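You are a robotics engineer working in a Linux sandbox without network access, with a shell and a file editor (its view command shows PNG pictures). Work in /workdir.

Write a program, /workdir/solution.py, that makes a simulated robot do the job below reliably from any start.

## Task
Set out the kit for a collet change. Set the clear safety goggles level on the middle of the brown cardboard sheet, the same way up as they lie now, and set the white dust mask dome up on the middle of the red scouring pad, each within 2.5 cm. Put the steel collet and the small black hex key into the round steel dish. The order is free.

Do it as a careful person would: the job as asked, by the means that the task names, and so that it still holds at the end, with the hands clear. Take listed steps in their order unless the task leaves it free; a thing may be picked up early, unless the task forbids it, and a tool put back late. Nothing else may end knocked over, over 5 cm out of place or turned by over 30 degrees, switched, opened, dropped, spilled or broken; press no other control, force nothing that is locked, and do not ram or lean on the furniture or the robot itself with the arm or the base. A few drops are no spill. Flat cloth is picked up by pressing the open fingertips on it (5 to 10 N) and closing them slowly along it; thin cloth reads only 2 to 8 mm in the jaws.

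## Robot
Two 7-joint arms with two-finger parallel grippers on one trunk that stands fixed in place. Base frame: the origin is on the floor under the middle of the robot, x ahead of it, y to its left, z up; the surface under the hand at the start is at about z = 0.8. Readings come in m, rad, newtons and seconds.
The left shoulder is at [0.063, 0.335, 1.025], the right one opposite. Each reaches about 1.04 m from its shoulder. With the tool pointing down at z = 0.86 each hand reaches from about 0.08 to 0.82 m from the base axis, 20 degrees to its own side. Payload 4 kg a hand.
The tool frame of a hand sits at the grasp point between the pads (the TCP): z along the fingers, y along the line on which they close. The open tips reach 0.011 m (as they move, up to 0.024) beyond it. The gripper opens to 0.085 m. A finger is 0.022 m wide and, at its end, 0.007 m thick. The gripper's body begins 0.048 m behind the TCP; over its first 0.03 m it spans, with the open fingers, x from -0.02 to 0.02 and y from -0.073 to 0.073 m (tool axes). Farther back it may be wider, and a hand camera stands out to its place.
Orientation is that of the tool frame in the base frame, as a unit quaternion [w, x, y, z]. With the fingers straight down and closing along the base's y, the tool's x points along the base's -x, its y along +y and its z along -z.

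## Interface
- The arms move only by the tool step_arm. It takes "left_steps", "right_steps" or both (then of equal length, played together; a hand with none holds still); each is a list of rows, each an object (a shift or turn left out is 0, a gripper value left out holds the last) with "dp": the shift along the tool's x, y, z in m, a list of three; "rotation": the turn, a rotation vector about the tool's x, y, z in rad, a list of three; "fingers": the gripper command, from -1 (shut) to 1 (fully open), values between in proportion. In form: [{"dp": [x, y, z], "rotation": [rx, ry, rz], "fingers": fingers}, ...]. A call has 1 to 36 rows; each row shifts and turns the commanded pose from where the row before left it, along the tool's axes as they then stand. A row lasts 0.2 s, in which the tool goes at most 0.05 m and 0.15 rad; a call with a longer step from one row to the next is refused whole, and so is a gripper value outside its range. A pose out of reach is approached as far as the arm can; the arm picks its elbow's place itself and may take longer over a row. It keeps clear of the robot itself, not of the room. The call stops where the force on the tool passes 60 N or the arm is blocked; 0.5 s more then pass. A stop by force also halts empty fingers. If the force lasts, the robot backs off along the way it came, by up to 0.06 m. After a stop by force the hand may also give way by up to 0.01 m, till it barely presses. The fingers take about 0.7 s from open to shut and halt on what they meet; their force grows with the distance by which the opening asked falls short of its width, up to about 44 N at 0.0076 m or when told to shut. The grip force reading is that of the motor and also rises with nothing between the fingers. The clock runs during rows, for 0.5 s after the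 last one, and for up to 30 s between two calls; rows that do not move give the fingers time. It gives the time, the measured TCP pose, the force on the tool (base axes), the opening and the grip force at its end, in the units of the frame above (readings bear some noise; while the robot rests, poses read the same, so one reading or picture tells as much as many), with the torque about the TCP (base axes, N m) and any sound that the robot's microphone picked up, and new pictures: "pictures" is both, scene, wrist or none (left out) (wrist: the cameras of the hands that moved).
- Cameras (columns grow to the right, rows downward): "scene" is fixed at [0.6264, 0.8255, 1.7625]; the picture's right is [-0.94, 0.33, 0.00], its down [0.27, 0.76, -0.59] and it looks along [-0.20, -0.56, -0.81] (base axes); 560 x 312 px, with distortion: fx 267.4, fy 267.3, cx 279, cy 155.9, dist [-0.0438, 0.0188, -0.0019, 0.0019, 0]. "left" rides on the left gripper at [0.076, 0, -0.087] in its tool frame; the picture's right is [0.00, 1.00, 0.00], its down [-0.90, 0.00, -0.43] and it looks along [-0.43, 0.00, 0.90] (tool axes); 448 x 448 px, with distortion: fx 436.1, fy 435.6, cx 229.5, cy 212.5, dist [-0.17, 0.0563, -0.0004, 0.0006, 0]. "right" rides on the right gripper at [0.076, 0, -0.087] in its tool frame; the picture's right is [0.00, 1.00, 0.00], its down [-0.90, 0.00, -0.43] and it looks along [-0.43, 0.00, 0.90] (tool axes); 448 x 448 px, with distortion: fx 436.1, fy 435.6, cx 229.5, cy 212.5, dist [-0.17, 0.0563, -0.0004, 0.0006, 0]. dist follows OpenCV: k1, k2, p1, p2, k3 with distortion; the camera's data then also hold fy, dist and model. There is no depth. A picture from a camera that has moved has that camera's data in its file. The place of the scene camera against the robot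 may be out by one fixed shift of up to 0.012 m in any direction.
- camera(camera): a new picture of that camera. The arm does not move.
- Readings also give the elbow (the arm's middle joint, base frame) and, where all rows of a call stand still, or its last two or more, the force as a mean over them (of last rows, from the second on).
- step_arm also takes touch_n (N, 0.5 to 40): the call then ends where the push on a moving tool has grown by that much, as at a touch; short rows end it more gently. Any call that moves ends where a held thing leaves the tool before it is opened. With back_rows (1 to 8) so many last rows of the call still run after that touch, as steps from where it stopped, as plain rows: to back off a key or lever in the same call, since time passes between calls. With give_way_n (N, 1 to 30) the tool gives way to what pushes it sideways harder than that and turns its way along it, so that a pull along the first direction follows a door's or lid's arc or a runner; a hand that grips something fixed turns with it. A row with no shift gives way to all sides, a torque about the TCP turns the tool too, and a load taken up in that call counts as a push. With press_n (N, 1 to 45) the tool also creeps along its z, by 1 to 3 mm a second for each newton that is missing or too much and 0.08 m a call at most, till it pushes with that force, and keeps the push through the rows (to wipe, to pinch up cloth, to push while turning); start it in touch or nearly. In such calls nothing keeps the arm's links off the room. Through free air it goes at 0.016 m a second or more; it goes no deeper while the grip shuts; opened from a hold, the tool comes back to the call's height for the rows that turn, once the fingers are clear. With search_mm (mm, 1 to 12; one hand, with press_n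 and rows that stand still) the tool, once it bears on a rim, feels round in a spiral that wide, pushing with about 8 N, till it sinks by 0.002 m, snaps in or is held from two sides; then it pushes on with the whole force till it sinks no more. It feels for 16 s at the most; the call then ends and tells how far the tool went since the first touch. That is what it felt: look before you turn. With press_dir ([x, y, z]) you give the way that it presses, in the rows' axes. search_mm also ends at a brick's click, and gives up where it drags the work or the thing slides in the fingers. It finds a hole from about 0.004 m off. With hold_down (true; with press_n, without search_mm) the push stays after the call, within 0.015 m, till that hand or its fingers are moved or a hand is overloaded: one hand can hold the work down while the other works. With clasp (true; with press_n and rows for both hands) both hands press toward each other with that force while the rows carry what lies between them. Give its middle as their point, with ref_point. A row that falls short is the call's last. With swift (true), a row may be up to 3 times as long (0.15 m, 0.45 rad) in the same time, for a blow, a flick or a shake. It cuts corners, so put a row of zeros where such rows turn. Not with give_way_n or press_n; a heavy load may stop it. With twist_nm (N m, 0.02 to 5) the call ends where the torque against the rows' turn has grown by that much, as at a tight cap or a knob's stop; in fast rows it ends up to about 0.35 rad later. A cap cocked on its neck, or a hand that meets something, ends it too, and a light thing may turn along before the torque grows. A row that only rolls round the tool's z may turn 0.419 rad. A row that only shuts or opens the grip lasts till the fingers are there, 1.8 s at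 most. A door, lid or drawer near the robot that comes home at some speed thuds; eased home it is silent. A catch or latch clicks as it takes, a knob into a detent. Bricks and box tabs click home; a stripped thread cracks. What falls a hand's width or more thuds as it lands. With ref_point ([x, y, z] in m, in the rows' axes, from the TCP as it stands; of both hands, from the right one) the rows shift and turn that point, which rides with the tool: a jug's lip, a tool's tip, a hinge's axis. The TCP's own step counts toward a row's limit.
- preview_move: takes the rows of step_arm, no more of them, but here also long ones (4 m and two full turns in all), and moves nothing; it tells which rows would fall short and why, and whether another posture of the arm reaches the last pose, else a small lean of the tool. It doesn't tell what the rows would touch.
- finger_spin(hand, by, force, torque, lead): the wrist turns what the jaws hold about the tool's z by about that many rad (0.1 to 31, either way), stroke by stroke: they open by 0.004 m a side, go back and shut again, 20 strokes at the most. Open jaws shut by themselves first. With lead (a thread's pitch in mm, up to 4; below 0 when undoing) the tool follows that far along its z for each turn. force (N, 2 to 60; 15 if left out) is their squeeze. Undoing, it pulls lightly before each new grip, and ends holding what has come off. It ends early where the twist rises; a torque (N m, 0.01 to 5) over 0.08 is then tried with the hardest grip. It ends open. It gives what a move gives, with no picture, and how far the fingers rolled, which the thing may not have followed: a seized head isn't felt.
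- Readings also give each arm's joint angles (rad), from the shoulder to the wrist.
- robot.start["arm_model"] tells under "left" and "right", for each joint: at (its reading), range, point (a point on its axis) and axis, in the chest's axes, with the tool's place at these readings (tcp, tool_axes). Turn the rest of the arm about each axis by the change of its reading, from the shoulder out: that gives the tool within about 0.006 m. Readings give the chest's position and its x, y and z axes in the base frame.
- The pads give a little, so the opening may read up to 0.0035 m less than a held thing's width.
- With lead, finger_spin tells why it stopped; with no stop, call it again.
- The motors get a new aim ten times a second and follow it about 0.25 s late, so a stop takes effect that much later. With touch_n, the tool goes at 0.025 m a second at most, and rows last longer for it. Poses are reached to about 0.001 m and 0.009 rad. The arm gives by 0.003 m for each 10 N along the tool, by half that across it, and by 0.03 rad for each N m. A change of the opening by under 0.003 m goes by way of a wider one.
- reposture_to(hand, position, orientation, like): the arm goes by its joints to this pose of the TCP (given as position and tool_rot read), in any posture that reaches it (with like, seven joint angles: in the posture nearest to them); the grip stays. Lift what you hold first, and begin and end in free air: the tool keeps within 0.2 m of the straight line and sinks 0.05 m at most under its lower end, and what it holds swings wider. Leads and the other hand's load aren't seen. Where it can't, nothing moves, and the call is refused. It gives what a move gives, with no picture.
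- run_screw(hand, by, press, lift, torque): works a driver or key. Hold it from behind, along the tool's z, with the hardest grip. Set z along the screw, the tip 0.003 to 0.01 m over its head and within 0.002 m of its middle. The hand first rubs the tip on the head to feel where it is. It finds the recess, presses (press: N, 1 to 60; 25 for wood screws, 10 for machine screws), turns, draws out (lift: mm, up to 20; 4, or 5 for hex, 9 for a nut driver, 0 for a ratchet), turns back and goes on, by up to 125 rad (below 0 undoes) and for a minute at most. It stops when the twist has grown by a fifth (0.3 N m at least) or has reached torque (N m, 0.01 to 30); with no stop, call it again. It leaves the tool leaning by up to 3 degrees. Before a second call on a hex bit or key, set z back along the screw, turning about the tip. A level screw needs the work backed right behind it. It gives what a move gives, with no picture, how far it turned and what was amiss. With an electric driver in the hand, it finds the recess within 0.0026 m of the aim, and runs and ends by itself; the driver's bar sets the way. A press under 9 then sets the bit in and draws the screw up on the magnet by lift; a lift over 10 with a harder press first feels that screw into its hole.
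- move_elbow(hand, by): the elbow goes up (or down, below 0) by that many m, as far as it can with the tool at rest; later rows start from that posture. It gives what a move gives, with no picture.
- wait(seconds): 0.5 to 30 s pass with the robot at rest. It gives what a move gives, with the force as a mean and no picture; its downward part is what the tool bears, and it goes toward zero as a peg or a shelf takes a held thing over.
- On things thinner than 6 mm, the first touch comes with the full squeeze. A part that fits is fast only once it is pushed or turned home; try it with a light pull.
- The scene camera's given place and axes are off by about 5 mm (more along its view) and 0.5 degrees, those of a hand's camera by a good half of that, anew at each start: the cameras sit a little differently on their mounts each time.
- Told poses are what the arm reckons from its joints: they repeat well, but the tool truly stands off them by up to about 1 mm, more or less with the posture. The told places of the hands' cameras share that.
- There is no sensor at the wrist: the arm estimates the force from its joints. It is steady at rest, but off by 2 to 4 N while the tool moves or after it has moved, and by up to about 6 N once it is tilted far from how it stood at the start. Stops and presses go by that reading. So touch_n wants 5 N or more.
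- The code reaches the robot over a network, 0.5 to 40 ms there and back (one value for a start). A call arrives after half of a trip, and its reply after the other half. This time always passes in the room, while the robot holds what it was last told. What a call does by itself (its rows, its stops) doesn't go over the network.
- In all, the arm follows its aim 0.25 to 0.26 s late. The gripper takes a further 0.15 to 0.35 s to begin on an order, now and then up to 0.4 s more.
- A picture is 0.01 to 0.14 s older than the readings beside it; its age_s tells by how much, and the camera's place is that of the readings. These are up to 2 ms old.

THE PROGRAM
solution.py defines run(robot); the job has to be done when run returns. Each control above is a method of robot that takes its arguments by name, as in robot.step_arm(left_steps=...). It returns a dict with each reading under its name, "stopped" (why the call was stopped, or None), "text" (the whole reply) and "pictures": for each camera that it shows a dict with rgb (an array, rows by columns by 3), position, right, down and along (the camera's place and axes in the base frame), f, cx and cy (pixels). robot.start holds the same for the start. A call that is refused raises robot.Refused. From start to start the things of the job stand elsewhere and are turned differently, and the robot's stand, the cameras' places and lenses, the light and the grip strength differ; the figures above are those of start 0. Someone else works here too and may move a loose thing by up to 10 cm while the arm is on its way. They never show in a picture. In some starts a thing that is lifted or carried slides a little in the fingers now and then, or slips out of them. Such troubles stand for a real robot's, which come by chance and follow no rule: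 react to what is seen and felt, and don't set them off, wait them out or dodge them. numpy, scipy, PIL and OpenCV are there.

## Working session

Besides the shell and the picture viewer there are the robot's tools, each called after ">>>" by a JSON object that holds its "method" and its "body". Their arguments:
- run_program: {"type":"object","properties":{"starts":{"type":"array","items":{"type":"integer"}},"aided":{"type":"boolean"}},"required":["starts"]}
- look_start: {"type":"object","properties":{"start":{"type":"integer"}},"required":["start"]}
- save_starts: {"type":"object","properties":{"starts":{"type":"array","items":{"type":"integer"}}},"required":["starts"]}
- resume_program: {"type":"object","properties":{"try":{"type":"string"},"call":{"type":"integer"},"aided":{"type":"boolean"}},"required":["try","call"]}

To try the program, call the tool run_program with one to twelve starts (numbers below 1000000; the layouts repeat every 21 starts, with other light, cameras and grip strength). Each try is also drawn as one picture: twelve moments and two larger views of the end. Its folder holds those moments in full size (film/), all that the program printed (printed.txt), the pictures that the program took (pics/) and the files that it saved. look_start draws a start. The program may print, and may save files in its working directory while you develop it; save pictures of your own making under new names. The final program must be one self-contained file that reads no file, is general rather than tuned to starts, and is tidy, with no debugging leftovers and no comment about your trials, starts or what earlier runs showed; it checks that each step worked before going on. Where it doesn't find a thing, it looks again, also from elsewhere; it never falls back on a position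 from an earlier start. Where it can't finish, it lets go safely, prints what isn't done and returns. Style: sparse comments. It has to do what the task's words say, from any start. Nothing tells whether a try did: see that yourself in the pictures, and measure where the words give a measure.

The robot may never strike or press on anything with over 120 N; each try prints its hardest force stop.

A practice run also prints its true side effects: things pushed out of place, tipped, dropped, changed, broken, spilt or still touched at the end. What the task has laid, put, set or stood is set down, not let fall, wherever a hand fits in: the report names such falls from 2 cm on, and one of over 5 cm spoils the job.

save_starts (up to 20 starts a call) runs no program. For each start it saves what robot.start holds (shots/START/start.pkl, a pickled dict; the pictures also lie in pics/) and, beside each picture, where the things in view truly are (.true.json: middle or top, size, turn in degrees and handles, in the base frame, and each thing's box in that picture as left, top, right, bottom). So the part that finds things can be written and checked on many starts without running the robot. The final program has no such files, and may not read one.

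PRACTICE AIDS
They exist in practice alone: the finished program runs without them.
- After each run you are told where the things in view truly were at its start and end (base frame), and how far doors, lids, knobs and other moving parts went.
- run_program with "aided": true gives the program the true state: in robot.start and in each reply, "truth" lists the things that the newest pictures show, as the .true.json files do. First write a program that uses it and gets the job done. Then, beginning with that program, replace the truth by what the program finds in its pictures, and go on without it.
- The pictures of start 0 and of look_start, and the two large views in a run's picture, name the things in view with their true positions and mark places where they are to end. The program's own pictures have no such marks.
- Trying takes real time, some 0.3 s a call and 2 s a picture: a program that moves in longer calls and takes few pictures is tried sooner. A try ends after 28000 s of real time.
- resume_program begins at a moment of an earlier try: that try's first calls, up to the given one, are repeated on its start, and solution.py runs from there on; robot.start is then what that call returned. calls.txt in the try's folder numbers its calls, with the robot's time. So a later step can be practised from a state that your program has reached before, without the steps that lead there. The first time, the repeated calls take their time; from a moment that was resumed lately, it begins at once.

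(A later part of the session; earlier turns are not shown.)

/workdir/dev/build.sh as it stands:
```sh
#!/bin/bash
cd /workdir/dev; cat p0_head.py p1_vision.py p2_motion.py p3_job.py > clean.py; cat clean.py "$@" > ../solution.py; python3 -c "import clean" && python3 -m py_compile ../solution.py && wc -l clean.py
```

```bash
cd /workdir/dev; head -c 28000 p3_job.py
```

```text
# ---------------------------------------------------------------- grasps and places

TARGETS = {"goggles": "sheet", "mask": "pad", "key": "dish", "collet": "dish"}

Grasp = namedtuple("Grasp", "pose width cost")
Held = namedtuple("Held", "name hold width rest yaw")

# Beyond the thing's width: the opening to approach, to grip and to let go, and the most that a hold may differ.
Jaws = namedtuple("Jaws", "approach grip release tolerance")
JAWS = {"goggles": Jaws(0.03, -1, 0.026, 0.008), "mask": Jaws(0.013, -0.0115, 0.018, 0.013),
        "key": Jaws(0.012, -1, 0.009, 0.0025), "collet": Jaws(0.016, -1, 0.007, 0.009)}
LIFT = {"goggles": 0.031, "mask": 0.025, "key": 0.018, "collet": 0.02}
HOVER = {"goggles": 0.032, "mask": 0.027, "key": 0.054, "collet": 0.047}


def is_upright(pose):
    return pose.axes[2, 2] > 0.7


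def lowest(name, pose):
    return pose.world(SHAPES[name])[:, 2].min() - BENCH


def at_height(name, pose, height):
    return pose.moved((height - lowest(name, pose)) * UP)


def grasps(name, thing):
    yaws = range(0, 360, 15)
    if name == "goggles":
        return [Grasp(Pose(thing.world((-0.057, 0, 0.076)), thing.yaw + side, lean), 0.044, abs(lean) / 50)
                for side, lean in product((90, -90), (0, 12, -12))]
    if name == "mask":
        return [Grasp(Pose(thing.at + 0.056 * UP, yaw, lean).slid(0.0235 * UP), 0.032, lean / 25)
                for yaw, lean in product(yaws, (0, 10))]
    if name == "key":
        spots = [((x, 0, 0), 0, 6 * abs(x - 0.005)) for x in (0.005, -0.015, 0.025, -0.032, 0.042)]
        spots += [((0.051, 0, 0), 0, 0.8), ((-0.05, -0.019, 0), 90, 0.9)]
        height = 0.017 if thing.lean else 0.0225
        return [Grasp(Pose(thing.world(spot), thing.yaw + turn + side, lean).slid(height * UP), 0.004,
                      cost + abs(lean) / 80 + side / 900)
                for (spot, turn, cost), side, lean in product(spots, (0, 180), (0, 12, -12, 26, -26))
                if not turn or thing.roll % 180 == 0]
    if is_upright(thing):
        return [Grasp(Pose(thing.at + 0.013 * UP, yaw, lean).slid(0.015 * UP), 0.032, (lean / 80) ** 2)
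                for yaw, lean in product(yaws, (0, 10, 20, 28, 36))]
    spots = [(0.006, 0, 0.031), (0, 90, 0.042)]
    yaw = bearing(thing.axes[:, 2])
    return [Grasp(Pose(thing.world(z * UP), yaw + turn + side + skew, lean).slid((x, 0, 0.0145)), width,
                  abs(lean) / 200 + turn / 600 + 60 * abs(x) + abs(skew) / 40)
            for (z, turn, width), side, skew, lean, x
            in product(spots, (0, 180), (0, 20, -20), (0, 22, -22, 34), (0, 0.006, -0.006))]


def key_rests(dish, roll):
    """The key is longer than the dish is wide: its bend goes on the floor, its long arm on the rim."""
    rests = []
    for yaw, twist in product(range(0, 360, 10), (0, -12, 12, -24, 24)):
        sideways, drop = -KEY_HOOK[1] * heading(roll + twist)[:2]
        height = DISH_FLOOR[1] + 0.0025 + max(drop, 0)
        bend = Pose(dish.at, yaw).world((-0.032, np.copysign(0.013, sideways), height))
        lean = np.degrees(np.arctan2(DISH_RIM[1] + 0.005 - height, 0.08))
        rests.append(Pose(bend, yaw, lean, roll + twist).slid(-KEY_BEND))
    return rests


def level_rests(held, place, height):
    return [at_height(held.name, Pose(place, held.rest.yaw + turn, held.rest.lean, held.rest.roll), height)
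            for turn in range(0, 360, 15)]


# ---------------------------------------------------------------- the job

FINDERS = {"goggles": find_goggles, "mask": find_mask, "key": find_key, "collet": find_collet}
LEAST_SCORE = {"console": 0.15, "dish": 0.52, "mask": 0.5, "collet": 0.66, "key": 0.73, "goggles": 0.6,
               "pad": 0.5, "sheet": 0.5, "brush": 0.4}
VIEW_DISTANCE = {"mask": 0.28, "key": 0.24, "collet": 0.22, "goggles": 0.34, "dish": 0.27, "pad": 0.32, "sheet": 0.43}


class Job:
    def __init__(self, robot):
        self.left, self.right = self.hands = Hand(robot, "left"), Hand(robot, "right")
        self.troubles = (Setback, robot.Refused)
        self.things = {}
        self.held = None
        self.vantages = cycle([(-0.25, 0, 0.32, 0), (-0.2, 0.07, 0.27, 15), (-0.19, -0.04, 0.3, 70)])
        self.random, self.variety = np.random.default_rng(0), 0.0

    def hand_for(self, name):
        return self.left if name in ("goggles", "sheet") else self.right

    def others(self, *names):
        return {name: pose for name, pose in self.things.items() if name not in names}

    def bench(self, area=(-np.inf, np.inf)):
        button = self.things["console"].at[:2]
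        return np.maximum(area[0], button + [-0.3, -0.28]), np.minimum(area[1], button + [-0.024, 1.15])

    def in_dish(self, place):
        return "dish" in self.things and apart(place, self.things["dish"].at) < 0.034

    def level(self, place):
        for name in ("pad", "sheet"):
            if name in self.things and distance_to(name, self.things[name], above(place, 0)) < 0:
                return SLABS[name][2]
        return DISH_FLOOR[1] if self.in_dish(place) else 0.0

    def is_done(self, name):
        thing, target = self.things[name], self.things[TARGETS[name]]
        if TARGETS[name] == "dish":
            return self.in_dish(thing.at) and lowest(name, thing) < 0.028
        return apart(thing.at, target.at) < 0.015

    # ------------------------------------------------------------ moving

    def route(self, hand, start, goal, step):
        """Poses along the straight way that rise over whatever is in it; a load stays low."""
        path, body = [start] + start.steps_to(goal, step, 8), hand.body()
        things = dict(self.things, hollow=self.things["dish"]) if "dish" in self.things else self.things
        snug = ("dish", "hollow", "key") if self.held and self.held.name == "collet" else ()
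        enough = np.clip(min(room(things, pose.world(body), snug) for pose in (start, goal)) - 0.05, 0.1, 0.7)
        bottoms = np.array([hand.load_height(pose) for pose in path])
        sinks = bottoms - bottoms[[0, -1]].min()
        path = [pose.moved(-sink * UP) for pose, sink in zip(path, sinks)]
        lifts = np.r_[np.arange(0, 0.06, 0.003), np.arange(0.06, 0.26, 0.015)]
        rooms = np.array([room(things, pose.world(body) + lifts[:, None, None] * UP, snug) for pose in path])
        lacks = np.maximum.accumulate(np.clip(1 - rooms[:, ::-1] / enough, 0, 2), 1)[:, ::-1]
        needs = lifts[np.argmin(lifts + (0.4 if len(hand.load) else 4) * lacks ** 2, 1)]
        needs[[0, -1]] = sinks[[0, -1]]
        index = np.arange(len(path))
        rises = (needs - step * np.maximum(np.abs(index[:, None] - index) - 1, 0)).max(1)
        return [pose.moved(rise * UP) for pose, rise in zip(path, rises)]

    def detour(self, hand, goal):
        """The stops that keep a load low and over free bench, with room for the hand to turn."""
        body, things = hand.body(), self.others("pad", "sheet")
        low = goal.moved((hand.load_height(hand.pose) - hand.load_height(goal)) * UP)
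        ways = [[goal]]
        for x, y, _ in goal.at + revolve([(0.11, 0), (0.18, 0)], 16):
            turn = [Pose((x, y, pose.at[2]), *pose.angles) for pose in (hand.pose, low)]
            if all(room(self.things, pose.world(body)) > 0.6 for pose in turn):
                ways.append(turn + [goal])

        def hazard(stops):
            path = [pose.moved(-hand.load_height(pose) * UP) for pose in hand.path(stops, 0.02, 15)]
            fallen = np.array([pose.world(hand.load) for pose in path])
            cramped = np.clip(1 - clearance(things, fallen).min(1) / 0.025, 0, 1)
            near_edge = np.maximum(1 + box_distance(fallen.mean(1)[:, :2], *self.bench()) / 0.09, 0)
            blocked = room(things, np.array([pose.world(body) for pose in path]) + hand.load_height(goal) * UP) < 0.3
            return (0.2 + cramped + 2 * near_edge ** 2 + 15 * blocked).sum()

        return next((stops for stops in sorted(ways, key=hazard) if hand.reaches(*stops)), [goal])

    def travel(self, hand, goal):
        self.make_way(hand, goal)
        stops, step = (self.detour(hand, goal), 0.02) if len(hand.load) else ([goal], 0.035)
        legs = [self.route(hand, a, b, step) for a, b in zip([hand.pose] + stops, stops)]
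        hand.move(*sum(legs, []), goal, step=1.42 * step)

    def make_way(self, hand, goal):
        other = self.left if hand is self.right else self.right
        if other.sign * (other.pose.at[1] - goal.at[1]) < 0.33:
            y = other.sign * max(0.35, other.sign * goal.at[1] + 0.38)
            self.travel(other, other.overhead((0.42, y, 1.1)))

    def choose(self, hand, options, failure):
        """The cheapest option, each a cost, poses and further details, whose poses the arm can follow."""
        for option in sorted(options, key=lambda option: option[0] + self.variety * self.random.random())[:20]:
            if option[0] < 2 and hand.reaches(*option[1]):
                return option[1:]
        raise Setback(failure)

    # ------------------------------------------------------------ looking

    def match(self, name, groups, area):
        """The score and pose of the best match for a thing in groups of views."""
        if name in SLABS:
            guest = {"pad": "mask", "sheet": "goggles"}.get(name)
            pose = self.right.pose @ self.held.hold if self.held else self.things.get(guest)
            return find_slab(sum(groups, []), area, name, pose and pose.world(SHAPES[guest]))
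        if name not in FINDERS:
            return (find_console if name == "console" else find_dish)(sum(groups, []), area)
        score, pose = self.search(FINDERS[name], groups, area)
        if name == "collet" and score < 0.8:
            solids = self.others("collet", "key", "pad", "sheet")
            finder = partial(find_lying_collet, is_free=lambda spots: clearance(solids, spots) > 0.007)
            fit, lying = self.search(finder, groups, area)
            if score < max(0.68, fit + 0.08):
                return best([(score, pose), (fit + 0.16, lying)])
        return score, pose

    def search(self, finder, groups, area):
        score, pose, views = best((*finder(views, area), views) for views in groups)
        if pose and self.level(pose.at):
            return finder(views, around(pose.at, 0.05), self.level(pose.at))
        return score, pose

    def detect(self, name, groups, area):
        score, pose = self.match(name, groups, area)
        if score > LEAST_SCORE[name]:
            self.things[name] = pose
        return score > LEAST_SCORE[name]

    def locate_console(self):
        for x, y in ((0.4, -0.33), (0.38, -0.22), (0.38, -0.45), (0.5, -0.33)):
            self.right.move(self.right.overhead((x, y, 1.15)))
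            if self.detect("console", [[self.right.look()]], (np.array([0.4, -0.7]), np.array([0.9, 0.0]))):
                return
        raise Setback("the console isn't in sight")

    def survey(self):
        """Look over the whole bench for what is missing, each time from other places."""
        ahead, aside, height, swing = next(self.vantages)
        groups = []
        for hand, y in ((self.right, -0.18), (self.left, 0.85), (self.left, 0.63), (self.left, 0.39),
                        (self.right, -0.01), (self.right, 0.17)):
            self.travel(hand, hand.overhead(self.things["console"].at + [ahead, y + aside, height], -5, swing))
            groups.append(hand.look_twice(SIDESTEP * hand.pose.axes[:, 1]))
        for name in ("dish", "mask", "goggles", "pad", "sheet", "brush", "collet", "key"):
            if name not in self.things:
                self.detect(name, groups, self.bench(self.hand_for(name).range))
        return groups

    def view(self, hand, thing, distance, slant=19, twice=True):
        """Pictures of a thing from over the bench; the step between them goes across it, to show its height."""
        sidestep = SIDESTEP * heading(thing.yaw + 90) * twice
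        screens = {name: self.things[name] for name in ("dish", "brush") if name in self.things}
        body, middle = hand.body(), self.things["console"].at[0] - 0.175
        options = []
        for yaw, lean, farther in product(range(0, 360, 15), (0, 8, 16), (0, 0.05, 0.1)):
            eye = Pose(thing.at, yaw, lean + slant).world((distance + farther) * UP)
            pose = hand.unwound(Pose(eye - sidestep / 2, yaw, lean).slid(-EYE))
            swept = np.vstack([pose.world(body), pose.world(body) + sidestep])
            cost = 4 * (1 - room(self.things, swept)) + hand.strain(pose) + lean / 200 + farther
            cost += 5 * max(0, abs(eye[0] - middle) - 0.085)
            cost += 0.6 * (1 - room(screens, np.linspace(above(thing.at, 0.015), eye)).clip(0))
            options.append((cost, [pose, pose.moved(sidestep)]))
        (pose, _), = self.choose(hand, options, "there is no free place to look from")
        self.travel(hand, pose)
        return hand.look_twice(sidestep) if twice else [hand.look()]

    def look_closely(self, hand, name, guess):
        small = name in ("key", "collet")
        for _ in range(3):
            views = self.view(hand, guess, VIEW_DISTANCE[name], twice=small or name == "dish")
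            if not self.detect(name, [views], self.bench(around(guess.at, 0.1))):
                return False
            if small and "brush" in self.things and apart(guess.at, self.things["brush"].at) < 0.07:
                self.detect("brush", [views], around(self.things["brush"].at, 0.03))
            thing = self.things[name]
            askew = name == "key" and abs(heading(guess.yaw) @ heading(thing.yaw)) < 0.6
            if apart(guess.at, thing.at) < 0.03 and not askew:
                return True
            guess = thing
        return False

    def follow_leads(self, hand, name, groups, area):
        """Look closely at the likeliest places in wider views, one after the other."""
        for _ in range(3):
            score, lead = self.match(name, groups, area)
            if score < 0.65 * LEAST_SCORE[name]:
                return False
            if self.look_closely(hand, name, lead):
                return True
            for view in sum(groups, []):
                view.hide(lead.at + revolve([(0.025, 0)]))
        return False

    def inspect(self, hand, name):
        """Get a close look at a thing: where it was, else near there, else anywhere on the bench."""
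        if name in self.things:
            last = self.things[name]
            if self.look_closely(hand, name, last):
                return
            if self.follow_leads(hand, name, [self.view(hand, last, 0.4, 24)], self.bench(around(last.at, 0.2))):
                return
        if not self.follow_leads(hand, name, self.survey(), self.bench(hand.range)):
            self.things.pop(name, None)
            raise Setback(f"can't find the {name}")

    # ------------------------------------------------------------ planning

    def settings(self, hand, held, rests, shifts, hover):
        """Options for setting down, each with the hand's pose above the place and on it."""
        name, to_hand = held.name, held.hold.inverse()
        body = np.vstack([hand_points(held.width + JAWS[name].release), held.hold.world(SHAPES[name])])
        things = self.others(name, "pad", "sheet")
        options = []
        for rest in rests:
            down = hand.unwound(rest @ to_hand)
            cost = hand.strain(down) + abs(down.roll) / 200 + max(0, abs(down.yaw - held.yaw) - 60) / 400
            if cost > 1:
                continue
            flatter = Pose(rest.at, rest.yaw, rest.lean / 2, rest.roll) if name == "key" else rest
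            over = at_height(name, flatter, hover) @ to_hand
            over = over.with_yaw(down.yaw + wrap(over.yaw - down.yaw))
            swept = np.vstack([pose.world(body) for pose in [over] + over.steps_to(down, 0.017, 30)])
            rooms = room(things, swept + shifts[:, None], snug=("dish", "key", "collet"))
            if name == "collet" and "key" in things:
                key = things["key"].world(SHAPES["key"])
                rooms = np.minimum(rooms, 0.3 + distance_to(name, rest, key - shifts[:, None]).min(1) / 0.005)
            costs = np.where(rooms > 0.15, 0.7 * (1 - rooms) + 30 * shifts[:, 2], np.inf)
            shift = shifts[np.argmin(costs)]
            options.append((cost + costs.min(), [over.moved(shift), down.moved(shift)]))
        return options

    def settings_on_target(self, hand, held):
        name, target = held.name, self.things[TARGETS[held.name]]
        shifts = np.zeros((1, 3))
        if name == "key":
            return self.settings(hand, held, key_rests(target, held.rest.roll), shifts, HOVER[name])
        if name == "collet":
            shifts = lattice(*[np.arange(-0.021, 0.022, 0.003)] * 2, [0])
            order = np.abs(np.linalg.norm(shifts, axis=1) - 0.013)
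            if "key" in self.things and self.in_dish(self.things["key"].at):
                axes = target.at + shifts[:, None] + lattice([0], [0], [0.01, 0.02, 0.03])
                gaps = distance_to("key", self.things["key"], axes).min(1)
                order = np.linalg.norm(shifts, axis=1) - 5 * np.minimum(gaps, 0.018)
            shifts = shifts[np.argsort(order)[:14]]
            if not is_upright(held.rest):
                shifts = np.vstack([shifts + height * UP for height in (0, 0.01, 0.018, 0.028)])
        return self.settings(hand, held, level_rests(held, target.at, self.level(target.at)), shifts, HOVER[name])

    def settings_aside(self, hand, held):
        """On a free spot of the bench nearby, from where the thing can be grasped anew."""
        spots = self.things["console"].at + lattice(np.arange(-0.23, -0.08, 0.01), np.arange(-0.2, 0.9, 0.01), [0.005])
        gaps = np.minimum(clearance(self.things, spots), 0.09)
        spot = spots[np.argmax(gaps - 0.1 * np.linalg.norm(spots - hand.pose.at, axis=1))]
        if held.name == "key":
            held = held._replace(rest=Pose(spot, held.rest.yaw, 0, held.rest.roll))
        return self.settings(hand, held, level_rests(held, spot, 0.002), np.zeros((1, 3)), LIFT[held.name])

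    def grasp_options(self, hand, name):
        """Grasps that have room, rated also by how well the thing can be set down from them."""
        thing, things = self.things[name], self.others(name, "pad", "sheet")
        free = []
        for grasp, width, cost in grasps(name, thing):
            grasp = hand.unwound(grasp)
            start = grasp.slid((0.045 if name == "goggles" else 0.032) * UP)
            for slack in (1, 0.5):
                opening = width + slack * JAWS[name].approach
                swept = [pose.world(hand_points(opening)) for pose in (grasp, start, grasp.moved(0.02 * UP))]
                share = room(things, np.vstack(swept))
                if share > 0.15:
                    cost += 0.7 * (2 - share - slack) + hand.strain(grasp)
                    free.append((cost, [start, grasp], width, opening))
                    break
        options, setting_costs = [], {}
        for cost, poses, width, opening in sorted(free, key=lambda option: option[0]):
            if sum(option[0] < cost + 0.2 for option in options) > 3:
                break
            hold = poses[1].inverse() @ thing
            kind = (*hold.at.round(3), poses[1].lean, poses[1].yaw // 60)
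            if kind not in setting_costs:
                settings = self.settings_on_target(hand, Held(name, hold, width, thing, poses[1].yaw))
                setting_costs[kind] = min([1.6] + [option[0] for option in settings])
            options.append((cost / 2 + setting_costs[kind] / 3, poses, width, opening))
        return options

    def drag_options(self, hand, name):
        """Ways to press on a thing with the shut fingertips and draw it to where it has more room."""
        thing, things = self.things[name], self.others(name, "pad", "sheet")
        points = thing.world(SHAPES[name])
        pulls = [pull for pull in revolve([(0.04, 0)], 24) if box_distance((thing.at + pull)[:2], *self.bench()) < -0.02]
        pull = max(pulls, key=lambda pull: sum(clearance(things, points + t * pull).min() / t for t in (0.3, 0.6, 1)))
        spots = points[2::4] if name == "key" else [[*thing.at[:2], points[:, 2].max()]]
        contacts = [(0, 0), (0, 0.008), (0, -0.008), (20, 0.013), (36, 0.013)]
        options = []
        for spot, yaw, (lean, x) in product(spots, range(0, 360, 20), contacts):
            press = hand.unwound(Pose(spot, yaw, lean).slid((x, 0, tip_reach(0))))
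            poses = [press.slid(0.03 * UP), press, press.moved(pull)]
            share = room(things, np.vstack([pose.world(hand_points(0)) for pose in poses]))
            if share > 0.05:
                options.append((0.7 * (1 - share) + hand.strain(press) + lean / 100 + 20 * abs(x), poses))
        return options

    # ------------------------------------------------------------ handling

    def confirm(self, hand, name):
        """A last look before the grasp; gives the small correction that it calls for."""
        before, view = self.things[name], hand.look()
        if name in ("key", "goggles"):
            score, pose = (follow_key if name == "key" else follow_goggles)(view, before)
        else:
            finder = FINDERS[name] if is_upright(before) else find_lying_collet
            score, pose = finder([view], around(before.at, 0.015), self.level(before.at))
        if score > 0.4 and apart(pose.at, before.at) < (0.005 if name == "collet" else 0.009):
            return pose.at - before.at
        # The collet may mirror the dark hand and the mask's valve may be faint; then the fingers have to tell.
        if name == "collet" or name == "mask" and 0.2 < score <= 0.4:
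            return np.zeros(3)
        raise Setback(f"the {name} moved")

    def check_hold(self, hand):
        name, _, width = self.held[:3]
        if hand.squeeze < 3:
            hand.settle()
        if hand.squeeze < 3 or abs(hand.opening - width) > JAWS[name].tolerance:
            raise Setback(f"the fingers don't hold the {name}")

    def carry(self, hand, held):
        self.held, hand.load = held, held.hold.world(SHAPES[held.name])

    def key_has_slid(self, hand, view):
        held = self.held
        score, hold = find_held_key(view, hand.pose, held.hold)
        if score < 0.55 or np.abs(hold.world(SHAPES["key"]) - hand.load).max() < 0.004:
            return False
        self.carry(hand, held._replace(hold=hold, rest=Pose(held.rest.at, held.rest.yaw, 0, hold.roll)))
        return True

    def drag(self, hand, name):
        (start, press, end), = self.choose(hand, self.drag_options(hand, name), f"the {name} is out of reach")
        hand.grip(0)
        self.travel(hand, start)
        if hand.feel(press.moved(-0.006 * UP)) < 0.014:
            hand.stroke(end.at - press.at)
        hand.withdraw(0)

    def pick(self, hand, name, options):
        (start, grasp), width, opening = self.choose(hand, options, f"the {name} is out of reach")
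        hand.grip(opening)
        glance = 20 * np.sign(start.local(self.things[name].at)[1]) if name == "goggles" else 0
        self.travel(hand, Pose(start.at, start.yaw, start.lean, glance))
        shift = self.confirm(hand, name)
        thing, grasp = self.things[name].moved(shift), grasp.moved(shift)
        hand.move(start.moved(shift))
        by_touch = {"key": 0.0006, "mask": 0.001}.get(name, 0) if not thing.lean else 0
        if hand.feel(grasp.moved(-0.009 * UP) if by_touch else grasp) > (0.015 if by_touch else 0.004):
            raise Setback(f"the fingers met something over the {name}")
        if by_touch:
            hand.move(hand.pose.moved(by_touch * UP))
        hand.grip(width + JAWS[name].grip)
        del self.things[name]
        self.carry(hand, Held(name, hand.pose.inverse() @ thing, width, thing, grasp.yaw))
        self.check_hold(hand)
        self.held = self.held._replace(width=max(width, round(hand.opening, 3)))
        bottom = lowest(name, thing)
        height = max(LIFT[name] + max(bottom, 0), HOVER[name] * any(map(self.in_dish, thing.world(SHAPES[name]))))
        hand.move(hand.pose.moved((height - bottom) * UP), step=0.007)
        self.check_hold(hand)
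        if name == "key":
            self.key_has_slid(hand, hand.look())

    def hover(self, hand, options):
        (over, down), = self.choose(hand, options, f"there is no room to set down the {self.held.name}")
        self.travel(hand, over)
        self.check_hold(hand)
        return down

    def place(self, hand):
        name, target = self.held.name, TARGETS[self.held.name]
        for _ in range(3):
            down = self.hover(hand, self.settings_on_target(hand, self.held))
            if target == "sheet":
                break
            expected, view = self.things[target].at, hand.look()
            if name == "collet":
                view.hide(hand.pose.world(hand.load))
            score, found = self.match(target, [[view]], around(expected, 0.03))
            if score < 0.35:
                raise Setback(f"the {target} moved")
            if apart(expected, found.at) > 0.009:
                self.things[target] = found
            elif not (name == "key" and self.key_has_slid(hand, view)):
                break
        if hand.feel(down.moved((0 if name == "key" else -0.002) * UP)) > (0.015 if target == "dish" else 0.028):
            raise Setback(f"the {name} met something on the way down")
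        self.release(hand)

    def release(self, hand):
        name, hold, width = self.held[:3]
        thing = hand.pose @ hold
        self.things[name] = at_height(name, thing, self.level(thing.at))
        self.held, hand.load = None, np.empty((0, 3))
        hand.withdraw(max(width, hand.opening) + JAWS[name].release)

    def transfer(self, hand, name):
        options = self.grasp_options(hand, name)
        if options or TARGETS[name] != "dish":
            self.pick(hand, name, options)
            self.place(hand)
        else:
            self.drag(hand, name)

    def recover(self, hand):
        """Leave the hand empty, open and clear of the bench."""
        if self.held:
            with suppress(*self.troubles):
                self.check_hold(hand)
                hand.feel(self.hover(hand, self.settings_aside(hand, self.held)))
            with suppress(*self.troubles):
                self.check_hold(hand)
                hand.feel(hand.pose.moved(-lowest(self.held.name, hand.pose @ self.held.hold) * UP))
            self.release(hand)
        elif hand.opening < OPEN - 0.002:
            hand.withdraw(hand.opening)

    def deliver(self, name, attempts):
        """Bring a thing to its place, until a fresh look shows it there."""
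        hand, target = self.hand_for(name), TARGETS[name]
        for attempt in range(attempts + 1):
            self.variety = 0.15 if attempt > 1 else 0.0
            try:
                if name == "collet" and attempt and "key" in self.things:
                    self.look_closely(hand, "key", self.things["key"])
                for thing in (target, name) if target == "dish" else (name, target):
                    self.inspect(hand, thing)
                if self.is_done(name):
                    return True
                if attempt < attempts:
                    self.transfer(hand, name)
            except self.troubles as trouble:
                print(trouble)
                with suppress(*self.troubles):
                    self.recover(hand)
        return False

    def run(self):
        done = set()
        try:
            for hand in self.hands:
                hand.go_home()
            self.locate_console()
            self.survey()
            for name in TARGETS:
                self.deliver(name, 7)
            for name in reversed(TARGETS):
                if self.deliver(name, 3):
                    done.add(name)
            for hand in self.hands:
                self.travel(hand, hand.ov
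```

```bash
cd /workdir/dev; tail -c +27800 p3_job.py; ./build.sh harness.py; cat lg.sh sm.sh; ls ../runs | tail -5; ls ../runs/017* | head -30
```

```text
 7)
            for name in reversed(TARGETS):
                if self.deliver(name, 3):
                    done.add(name)
            for hand in self.hands:
                self.travel(hand, hand.overhead((0.4, 0.33 * hand.sign, 1.12)))
        except self.troubles as trouble:
            print(trouble)
        for name, target in TARGETS.items():
            if name not in done:
                print(f"Not done: the {name} isn't seen {'in' if target == 'dish' else 'on'} the {target}.")


def run(robot):
    Job(robot).run()
1257 clean.py
#!/bin/bash
# lg.sh run.start from to [width] [all]
f=$(printf "/workdir/runs/%03d_start%s/log.txt" ${1%.*} ${1#*.})
skip="choose ree\|look_twice [0-9]\|aim>travel\|withdraw"; [ -n "$5" ] && skip="zzzz"
awk -v a=$2 -v b=$3 '/^[0-9]/{n=$1} n>=a && n<=b' $f | grep -v "$skip" | sed -E 's/ +/ /g; s/\[ /[/g; s/ \]/]/g; s/\(\(//; s/\)\)//; s/\), \(//; s/\. / /g; s/\.\]/]/g; s/, / /g; s/stopped in row//; s/\((left|right) hand\): //; s/the force on the tool changed.*/TOUCH/; s/ q3,7 [-0-9.]+ [-0-9.]+//; s/deliver>//; s/(pic#[0-9]+).*/\1/; s/([[ -])0\./\1./g' | cut -c1-${4:-170} | sed -e ':a' -e '/pic#[0-9]*$/{N;s/\n/ /;ba' -e '}'
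#!/bin/bash
# events of a run
./lg.sh $1 ${2:-0} ${3:-9999} ${4:-125} | grep -v "pick>grip\|pick>travel\|pick [0-9]\|pick>feel\|survey\|go_home"
016_start39
017_start24
017_start25
017_start28
017_start41
../runs/017_start24:
calls.txt
film
film.png
log.txt
pics
printed.txt
shots.pkl
solution.py

../runs/017_start25:
calls.txt
film
film.png
log.txt
pics
printed.txt
shots.pkl
solution.py

../runs/017_start28:
calls.txt
film
film.png
log.txt
pics
printed.txt
shots.pkl
solution.py
```

>>> {"method": "run_program", "body": {"starts": [42,43,44,45,46,47,48], "aided": true}}

```text
start 42: the program ran to its end; ended at 226 s after 202 calls; force stops 0; side effects: none; picture: runs/018_start42/film.png
truly, at the start (base frame, m): safety goggles middle [0.491, 0.182, 0.837], turned -95.0 degrees; cardboard sheet middle [0.516, 0.558, 0.802], turned 169.0 degrees; dust mask middle [0.447, -0.125, 0.832], turned -88.0 degrees; scouring pad middle [0.522, 0.013, 0.805], turned -10.0 degrees; steel collet middle [0.629, -0.112, 0.821], turned 44.0 degrees; weighing dish middle [0.613, -0.377, 0.82], turned -150.0 degrees; four millimetre hex key middle [0.475, -0.228, 0.802], turned 3.0 degrees; nail brush middle [0.495, -0.444, 0.817], turned -90.0 degrees; green start button middle [0.686, -0.285, 0.85], slid to -0.0 (shut 0.0, open 0.004); eighty-hole perforated plate middle [0.824, 0.106, 0.876], turned -89.0 degrees; black stop button middle [0.686, -0.335, 0.85], slid to -0.0 (shut 0.0, open 0.004); console emergency stop middle [0.669, -0.5, 0.935], slid to 0.0 (shut 0.0, open 0.008); blue count clear button middle [0.686, -0.385, 0.85], slid to -0.0 (shut 0.0, open 0.004)
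truly, at the end (base frame, m): safety goggles middle [0.517, 0.557, 0.842], turned -94.0 degrees; cardboard sheet middle [0.516, 0.558, 0.802], turned 169.0 degrees; dust mask middle [0.522, 0.014, 0.84], turned -87.0 degrees; scouring pad middle [0.522, 0.012, 0.804], turned -10.0 degrees; steel collet middle [0.606, -0.38, 0.825], turned 29.0 degrees; weighing dish middle [0.613, -0.377, 0.82], turned -150.0 degrees; four millimetre hex key middle [0.622, -0.384, 0.827], turned -40.0 degrees; nail brush middle [0.495, -0.444, 0.817], turned -90.0 degrees; console emergency stop middle [0.669, -0.5, 0.935], slid to 0.0 (shut 0.0, open 0.008); black stop button middle [0.686, -0.335, 0.85], slid to -0.0 (shut 0.0, open 0.004); green start button middle [0.686, -0.285, 0.85], slid to -0.0 (shut 0.0, open 0.004); blue count clear button middle [0.686, -0.385, 0.85], slid to -0.0 (shut 0.0, open 0.004); cell light switch middle [0.681, -0.456, 0.852], turned to 90.0 degrees (shut 0.0, open 90.0)
truly, parts that move: green start button slides from 0 (shut) to 4 (open) mm: -0 at the start, -0 to -0 on the way, -0 at the end; black stop button slides from 0 (shut) to 4 (open) mm: -0 at the start, -0 to -0 on the way, -0 at the end; console emergency stop slides from 0 (shut) to 8 (open) mm: 0 at the start, 0 to 0 on the way, 0 at the end; blue count clear button slides from 0 (shut) to 4 (open) mm: -0 at the start, -0 to -0 on the way, -0 at the end; cell light switch turns from 0 (shut) to 90 (open) degrees: 90 at the start, 90 to 90 on the way, 90 at the end; main switch turns from 0 (shut) to 90 (open) degrees: 90 at the start, 90 to 90 on the way, 90 at the end; jaws drawer slides from 0 (shut) to 420 (open) mm: 0 at the start, 0 to 0 on the way, 0 at the end; collets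 drawer slides from 0 (shut) to 420 (open) mm: 0 at the start, 0 to 0 on the way, 0 at the end
cpu 39 pics 59

start 43: the program ran to its end; ended at 257 s after 222 calls; force stops 0; side effects: none; picture: runs/018_start43/film.png
truly, at the start (base frame, m): safety goggles middle [0.58, 0.14, 0.837], turned -79.0 degrees; cardboard sheet middle [0.52, 0.424, 0.802], turned 82.0 degrees; dust mask middle [0.525, -0.226, 0.832], turned -90.0 degrees; scouring pad middle [0.574, -0.058, 0.805], turned 156.0 degrees; steel collet middle [0.634, -0.308, 0.821], turned 49.0 degrees; weighing dish middle [0.628, -0.463, 0.82], turned -171.0 degrees; four millimetre hex key middle [0.418, -0.349, 0.802], turned 77.0 degrees; console emergency stop middle [0.669, -0.5, 0.935], slid to 0.0 (shut 0.0, open 0.008); green start button middle [0.686, -0.285, 0.85], slid to -0.0 (shut 0.0, open 0.004); black stop button middle [0.686, -0.335, 0.85], slid to -0.0 (shut 0.0, open 0.004); nail brush middle [0.495, -0.536, 0.817], turned -90.0 degrees
truly, at the end (base frame, m): safety goggles middle [0.52, 0.423, 0.842], turned -76.0 degrees; cardboard sheet middle [0.52, 0.424, 0.802], turned 82.0 degrees; dust mask middle [0.577, -0.057, 0.84], turned -90.0 degrees; scouring pad middle [0.574, -0.058, 0.804], turned 156.0 degrees; steel collet middle [0.61, -0.463, 0.825], turned 65.0 degrees; weighing dish middle [0.628, -0.463, 0.82], turned -171.0 degrees; four millimetre hex key middle [0.643, -0.444, 0.828], turned 91.0 degrees; console emergency stop middle [0.669, -0.5, 0.935], slid to 0.0 (shut 0.0, open 0.008); nail brush middle [0.495, -0.536, 0.817], turned -90.0 degrees; black stop button middle [0.686, -0.335, 0.85], slid to -0.0 (shut 0.0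, open 0.004); green start button middle [0.686, -0.285, 0.85], slid to -0.0 (shut 0.0, open 0.004); blue count clear button middle [0.686, -0.385, 0.85], slid to -0.0 (shut 0.0, open 0.004); cell light switch middle [0.681, -0.456, 0.852], turned to 90.0 degrees (shut 0.0, open 90.0)
truly, parts that move: console emergency stop slides from 0 (shut) to 8 (open) mm: 0 at the start, 0 to 0 on the way, 0 at the end; green start button slides from 0 (shut) to 4 (open) mm: -0 at the start, -0 to -0 on the way, -0 at the end; black stop button slides from 0 (shut) to 4 (open) mm: -0 at the start, -0 to -0 on the way, -0 at the end; blue count clear button slides from 0 (shut) to 4 (open) mm: -0 at the start, -0 to -0 on the way, -0 at the end; cell light switch turns from 0 (shut) to 90 (open) degrees: 90 at the start, 90 to 90 on the way, 90 at the end; main switch turns from 0 (shut) to 90 (open) degrees: 90 at the start, 90 to 90 on the way, 90 at the end; jaws drawer slides from 0 (shut) to 420 (open) mm: 0 at the start, 0 to 0 on the way, 0 at the end; collets drawer slides from 0 (shut) to 420 (open) mm: 0 at the start, 0 to 0 on the way, 0 at the end
[107] the fingers don't hold the key
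[133] the right hand stopped in row 14 (right hand): the held thing left the tool; the commanded pose is now the measured one
cpu 43 pics 63

start 44: the program ran to its end; ended at 333 s after 302 calls; force stops 0; side effects: none; picture: runs/018_start44/film.png
truly, at the start (base frame, m): safety goggles middle [0.475, 0.294, 0.837], turned -90.0 degrees; cardboard sheet middle [0.453, 0.596, 0.802], turned -96.0 degrees; dust mask middle [0.4, -0.13, 0.832], turned -94.0 degrees; scouring pad middle [0.418, 0.114, 0.805], turned -24.0 degrees; steel collet middle [0.577, -0.108, 0.821], turned 162.0 degrees; weighing dish middle [0.565, -0.371, 0.82], turned 99.0 degrees; four millimetre hex key middle [0.393, -0.276, 0.802], turned -87.0 degrees; nail brush middle [0.445, -0.356, 0.817], turned -90.0 degrees; green start button middle [0.636, -0.235, 0.85], slid to -0.0 (shut 0.0, open 0.004); black stop button middle [0.636, -0.285, 0.85], slid to -0.0 (shut 0.0, open 0.004); console emergency stop middle [0.619, -0.45, 0.935], slid to 0.0 (shut 0.0, open 0.008); blue count clear button middle [0.636, -0.335, 0.85], slid to -0.0 (shut 0.0, open 0.004); cell light switch middle [0.632, -0.406, 0.852], turned to 90.0 degrees (shut 0.0, open 90.0); eighty-hole perforated plate middle [0.774, 0.156, 0.876], turned -89.0 degrees
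truly, at the end (base frame, m): safety goggles middle [0.454, 0.595, 0.842], turned -93.0 degrees; cardboard sheet middle [0.453, 0.596, 0.802], turned -96.0 degrees; dust mask middle [0.429, 0.115, 0.84], turned -97.0 degrees; scouring pad middle [0.42, 0.114, 0.804], turned -24.0 degrees; steel collet middle [0.557, -0.369, 0.825], turned 150.0 degrees; weighing dish middle [0.565, -0.371, 0.82], turned 99.0 degrees; four millimetre hex key middle [0.566, -0.382, 0.827], turned -90.0 degrees; nail brush middle [0.445, -0.356, 0.817], turned -90.0 degrees; console emergency stop middle [0.619, -0.45, 0.935], slid to 0.0 (shut 0.0, open 0.008); blue count clear button middle [0.636, -0.335, 0.85], slid to -0.0 (shut 0.0, open 0.004); black stop button middle [0.636, -0.285, 0.85], slid to -0.0 (shut 0.0, open 0.004); cell light switch middle [0.632, -0.406, 0.852], turned to 90.0 degrees (shut 0.0, open 90.0); green start button middle [0.636, -0.235, 0.85], slid to -0.0 (shut 0.0, open 0.004); main switch middle [0.631, -0.481, 0.852], turned to 90.0 degrees (shut 0.0, open 90.0)
truly, parts that move: green start button slides from 0 (shut) to 4 (open) mm: -0 at the start, -0 to -0 on the way, -0 at the end; black stop button slides from 0 (shut) to 4 (open) mm: -0 at the start, -0 to -0 on the way, -0 at the end; console emergency stop slides from 0 (shut) to 8 (open) mm: 0 at the start, 0 to 0 on the way, 0 at the end; blue count clear button slides from 0 (shut) to 4 (open) mm: -0 at the start, -0 to -0 on the way, -0 at the end; cell light switch turns from 0 (shut) to 90 (open) degrees: 90 at the start, 90 to 90 on the way, 90 at the end; main switch turns from 0 (shut) to 90 (open) degrees: 90 at the start, 90 to 90 on the way, 90 at the end; jaws drawer slides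 from 0 (shut) to 420 (open) mm: 0 at the start, 0 to 0 on the way, 0 at the end; collets drawer slides from 0 (shut) to 420 (open) mm: 0 at the start, 0 to 0 on the way, 0 at the end
[46] the left hand stopped in row 5 (left hand): the held thing left the tool; the commanded pose is now the measured one
[94] the right hand stopped in row 13 (right hand): the held thing left the tool; the commanded pose is now the measured one
[186] the fingers don't hold the collet
[218] the fingers don't hold the collet
cpu 51 pics 82

start 45: the program ran to its end; ended at 233 s after 202 calls; force stops 0; side effects: none; picture: runs/018_start45/film.png
truly, at the start (base frame, m): safety goggles middle [0.518, 0.145, 0.837], turned 94.0 degrees; cardboard sheet middle [0.547, 0.491, 0.802], turned -90.0 degrees; dust mask middle [0.601, -0.175, 0.832], turned 77.0 degrees; scouring pad middle [0.516, -0.026, 0.805], turned -12.0 degrees; steel collet middle [0.593, -0.478, 0.821], turned -171.0 degrees; weighing dish middle [0.545, -0.393, 0.82], turned -90.0 degrees; four millimetre hex key middle [0.439, -0.271, 0.79], turned -8.0 degrees; nail brush middle [0.495, -0.483, 0.817], turned -90.0 degrees; console emergency stop middle [0.669, -0.55, 0.935], slid to 0.0 (shut 0.0, open 0.008); blue count clear button middle [0.686, -0.435, 0.85], slid to -0.0 (shut 0.0, open 0.004); black stop button middle [0.686, -0.385, 0.85], slid to -0.0 (shut 0.0, open 0.004); cell light switch middle [0.682, -0.506, 0.852], turned to 90.0 degrees (shut 0.0, open 90.0); green start button middle [0.686, -0.335, 0.85], slid to -0.0 (shut 0.0, open 0.004)
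truly, at the end (base frame, m): safety goggles middle [0.548, 0.491, 0.842], turned 95.0 degrees; cardboard sheet middle [0.547, 0.491, 0.802], turned -90.0 degrees; dust mask middle [0.519, -0.029, 0.84], turned 78.0 degrees; scouring pad middle [0.515, -0.026, 0.804], turned -12.0 degrees; steel collet middle [0.54, -0.405, 0.825], turned 128.0 degrees; weighing dish middle [0.545, -0.393, 0.82], turned -90.0 degrees; four millimetre hex key middle [0.566, -0.385, 0.826], turned -20.0 degrees; nail brush middle [0.495, -0.483, 0.817], turned -90.0 degrees; green start button middle [0.686, -0.335, 0.85], slid to -0.0 (shut 0.0, open 0.004); console emergency stop middle [0.669, -0.55, 0.935], slid to 0.0 (shut 0.0, open 0.008); black stop button middle [0.686, -0.385, 0.85], slid to -0.0 (shut 0.0, open 0.004); blue count clear button middle [0.686, -0.435, 0.85], slid to -0.0 (shut 0.0, open 0.004); cell light switch middle [0.682, -0.506, 0.852], turned to 90.0 degrees (shut 0.0, open 90.0)
truly, parts that move: console emergency stop slides from 0 (shut) to 8 (open) mm: 0 at the start, 0 to 0 on the way, 0 at the end; blue count clear button slides from 0 (shut) to 4 (open) mm: -0 at the start, -0 to -0 on the way, -0 at the end; black stop button slides from 0 (shut) to 4 (open) mm: -0 at the start, -0 to -0 on the way, -0 at the end; cell light switch turns from 0 (shut) to 90 (open) degrees: 90 at the start, 90 to 90 on the way, 90 at the end; green start button slides from 0 (shut) to 4 (open) mm: -0 at the start, -0 to -0 on the way, -0 at the end; main switch turns from 0 (shut) to 90 (open) degrees: 90 at the start, 90 to 90 on the way, 90 at the end; jaws drawer slides from 0 (shut) to 420 (open) mm: 0 at the start, 0 to 0 on the way, 0 at the end; collets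 drawer slides from 0 (shut) to 420 (open) mm: 0 at the start, 0 to 0 on the way, 0 at the end
cpu 39 pics 59

start 46: the program ran to its end; ended at 212 s after 202 calls; force stops 0; side effects: none; picture: runs/018_start46/film.png
truly, at the start (base frame, m): safety goggles middle [0.475, 0.168, 0.837], turned -90.0 degrees; cardboard sheet middle [0.49, 0.438, 0.802], turned -90.0 degrees; dust mask middle [0.475, -0.172, 0.832], turned -90.0 degrees; scouring pad middle [0.532, -0.013, 0.805], turned -104.0 degrees; steel collet middle [0.525, -0.307, 0.821], turned -3.0 degrees; weighing dish middle [0.561, -0.46, 0.82], turned 159.0 degrees; four millimetre hex key middle [0.426, -0.28, 0.802], turned -5.0 degrees; green start button middle [0.636, -0.335, 0.85], slid to -0.0 (shut 0.0, open 0.004); nail brush middle [0.445, -0.482, 0.817], turned -90.0 degrees; black stop button middle [0.636, -0.385, 0.85], slid to -0.0 (shut 0.0, open 0.004); console emergency stop middle [0.619, -0.55, 0.935], slid to 0.0 (shut 0.0, open 0.008); blue count clear button middle [0.636, -0.435, 0.85], slid to -0.0 (shut 0.0, open 0.004); cell light switch middle [0.631, -0.506, 0.852], turned to 90.0 degrees (shut 0.0, open 90.0); main switch middle [0.631, -0.581, 0.852], turned to 90.0 degrees (shut 0.0, open 90.0)
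truly, at the end (base frame, m): safety goggles middle [0.493, 0.438, 0.842], turned -90.0 degrees; cardboard sheet middle [0.49, 0.438, 0.802], turned -90.0 degrees; dust mask middle [0.535, -0.012, 0.84], turned -90.0 degrees; scouring pad middle [0.532, -0.013, 0.804], turned -104.0 degrees; steel collet middle [0.558, -0.464, 0.825], turned -4.0 degrees; weighing dish middle [0.561, -0.46, 0.82], turned 159.0 degrees; four millimetre hex key middle [0.572, -0.461, 0.827], turned -20.0 degrees; nail brush middle [0.445, -0.482, 0.817], turned -90.0 degrees; green start button middle [0.636, -0.335, 0.85], slid to -0.0 (shut 0.0, open 0.004); console emergency stop middle [0.619, -0.55, 0.935], slid to 0.0 (shut 0.0, open 0.008); black stop button middle [0.636, -0.385, 0.85], slid to -0.0 (shut 0.0, open 0.004); blue count clear button middle [0.636, -0.435, 0.85], slid to -0.0 (shut 0.0, open 0.004); main switch middle [0.631, -0.581, 0.852], turned to 90.0 degrees (shut 0.0, open 90.0)
truly, parts that move: green start button slides from 0 (shut) to 4 (open) mm: -0 at the start, -0 to -0 on the way, -0 at the end; black stop button slides from 0 (shut) to 4 (open) mm: -0 at the start, -0 to -0 on the way, -0 at the end; console emergency stop slides from 0 (shut) to 8 (open) mm: 0 at the start, 0 to 0 on the way, 0 at the end; blue count clear button slides from 0 (shut) to 4 (open) mm: -0 at the start, -0 to -0 on the way, -0 at the end; cell light switch turns from 0 (shut) to 90 (open) degrees: 90 at the start, 90 to 90 on the way, 90 at the end; main switch turns from 0 (shut) to 90 (open) degrees: 90 at the start, 90 to 90 on the way, 90 at the end; jaws drawer slides from 0 (shut) to 420 (open) mm: 0 at the start, 0 to 0 on the way, 0 at the end; collets drawer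 slides from 0 (shut) to 420 (open) mm: 0 at the start, 0 to 0 on the way, 0 at the end
cpu 37 pics 59

start 47: the program ran to its end; ended at 288 s after 250 calls; force stops 0; side effects: none; picture: runs/018_start47/film.png
truly, at the start (base frame, m): safety goggles middle [0.525, 0.236, 0.837], turned -90.0 degrees; cardboard sheet middle [0.529, 0.621, 0.802], turned -4.0 degrees; dust mask middle [0.444, -0.15, 0.832], turned -88.0 degrees; scouring pad middle [0.525, 0.056, 0.805], turned -90.0 degrees; steel collet middle [0.658, -0.107, 0.821], turned 109.0 degrees; weighing dish middle [0.608, -0.446, 0.82], turned 83.0 degrees; four millimetre hex key middle [0.429, -0.284, 0.802], turned -123.0 degrees; nail brush middle [0.495, -0.414, 0.817], turned -90.0 degrees; green start button middle [0.686, -0.285, 0.85], slid to -0.0 (shut 0.0, open 0.004); black stop button middle [0.686, -0.335, 0.85], slid to -0.0 (shut 0.0, open 0.004); console emergency stop middle [0.669, -0.5, 0.935], slid to 0.0 (shut 0.0, open 0.008); cell light switch middle [0.682, -0.456, 0.852], turned to 90.0 degrees (shut 0.0, open 90.0)
truly, at the end (base frame, m): safety goggles middle [0.527, 0.618, 0.842], turned -94.0 degrees; cardboard sheet middle [0.529, 0.621, 0.802], turned -4.0 degrees; dust mask middle [0.528, 0.058, 0.84], turned -88.0 degrees; scouring pad middle [0.525, 0.056, 0.804], turned -90.0 degrees; steel collet middle [0.597, -0.444, 0.825], turned 67.0 degrees; weighing dish middle [0.608, -0.446, 0.82], turned 83.0 degrees; four millimetre hex key middle [0.61, -0.456, 0.827], turned -79.0 degrees; nail brush middle [0.495, -0.414, 0.817], turned -90.0 degrees; console emergency stop middle [0.669, -0.5, 0.935], slid to 0.0 (shut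 0.0, open 0.008); black stop button middle [0.686, -0.335, 0.85], slid to -0.0 (shut 0.0, open 0.004); green start button middle [0.686, -0.285, 0.85], slid to -0.0 (shut 0.0, open 0.004); blue count clear button middle [0.686, -0.385, 0.85], slid to -0.0 (shut 0.0, open 0.004); cell light switch middle [0.682, -0.456, 0.852], turned to 90.0 degrees (shut 0.0, open 90.0); main switch middle [0.682, -0.531, 0.852], turned to 90.0 degrees (shut 0.0, open 90.0)
truly, parts that move: green start button slides from 0 (shut) to 4 (open) mm: -0 at the start, -0 to -0 on the way, -0 at the end; black stop button slides from 0 (shut) to 4 (open) mm: -0 at the start, -0 to -0 on the way, -0 at the end; console emergency stop slides from 0 (shut) to 8 (open) mm: 0 at the start, 0 to 0 on the way, 0 at the end; cell light switch turns from 0 (shut) to 90 (open) degrees: 90 at the start, 90 to 90 on the way, 90 at the end; blue count clear button slides from 0 (shut) to 4 (open) mm: -0 at the start, -0 to -0 on the way, -0 at the end; main switch turns from 0 (shut) to 90 (open) degrees: 90 at the start, 90 to 90 on the way, 90 at the end; jaws drawer slides from 0 (shut) to 420 (open) mm: 0 at the start, 0 to 0 on the way, 0 at the end; collets drawer slides from 0 (shut) to 420 (open) mm: 0 at the start, 0 to 0 on the way, 0 at the end
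[102] the key moved
[166] the fingers don't hold the collet
cpu 49 pics 73

start 48: the program ran to its end; ended at 223 s after 202 calls; force stops 0; side effects: none; picture: runs/018_start48/film.png
truly, at the start (base frame, m): safety goggles middle [0.419, 0.245, 0.837], turned 20.0 degrees; cardboard sheet middle [0.439, 0.494, 0.802], turned -2.0 degrees; dust mask middle [0.538, -0.177, 0.832], turned 107.0 degrees; scouring pad middle [0.462, 0.029, 0.805], turned 77.0 degrees; steel collet middle [0.592, -0.056, 0.821], turned 64.0 degrees; weighing dish middle [0.574, -0.331, 0.82], turned 0.0 degrees; four millimetre hex key middle [0.401, -0.194, 0.802], turned 28.0 degrees; nail brush middle [0.445, -0.429, 0.817], turned -90.0 degrees; green start button middle [0.636, -0.285, 0.85], slid to -0.0 (shut 0.0, open 0.004); black stop button middle [0.636, -0.335, 0.85], slid to -0.0 (shut 0.0, open 0.004); console emergency stop middle [0.619, -0.5, 0.935], slid to 0.0 (shut 0.0, open 0.008); blue count clear button middle [0.636, -0.385, 0.85], slid to -0.0 (shut 0.0, open 0.004); eighty-hole perforated plate middle [0.774, 0.106, 0.876], turned -89.0 degrees
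truly, at the end (base frame, m): safety goggles middle [0.439, 0.492, 0.842], turned 35.0 degrees; cardboard sheet middle [0.439, 0.494, 0.802], turned -2.0 degrees; dust mask middle [0.463, 0.023, 0.84], turned 106.0 degrees; scouring pad middle [0.462, 0.029, 0.804], turned 77.0 degrees; steel collet middle [0.586, -0.337, 0.825], turned 34.0 degrees; weighing dish middle [0.574, -0.331, 0.82], turned 0.0 degrees; four millimetre hex key middle [0.579, -0.32, 0.827], turned 60.0 degrees; nail brush middle [0.445, -0.429, 0.817], turned -90.0 degrees; console emergency stop middle [0.619, -0.5, 0.935], slid to 0.0 (shut 0.0, open 0.008); black stop button middle [0.636, -0.335, 0.85], slid to -0.0 (shut 0.0, open 0.004); green start button middle [0.636, -0.285, 0.85], slid to -0.0 (shut 0.0, open 0.004); blue count clear button middle [0.636, -0.385, 0.85], slid to -0.0 (shut 0.0, open 0.004); cell light switch middle [0.631, -0.456, 0.852], turned to 90.0 degrees (shut 0.0, open 90.0)
truly, parts that move: green start button slides from 0 (shut) to 4 (open) mm: -0 at the start, -0 to -0 on the way, -0 at the end; black stop button slides from 0 (shut) to 4 (open) mm: -0 at the start, -0 to -0 on the way, -0 at the end; console emergency stop slides from 0 (shut) to 8 (open) mm: 0 at the start, 0 to 0 on the way, 0 at the end; blue count clear button slides from 0 (shut) to 4 (open) mm: -0 at the start, -0 to -0 on the way, -0 at the end; cell light switch turns from 0 (shut) to 90 (open) degrees: 90 at the start, 90 to 90 on the way, 90 at the end; main switch turns from 0 (shut) to 90 (open) degrees: 90 at the start, 90 to 90 on the way, 90 at the end; jaws drawer slides from 0 (shut) to 420 (open) mm: 0 at the start, 0 to 0 on the way, 0 at the end; collets drawer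 slides from 0 (shut) to 420 (open) mm: 0 at the start, 0 to 0 on the way, 0 at the end
cpu 38 pics 59
```

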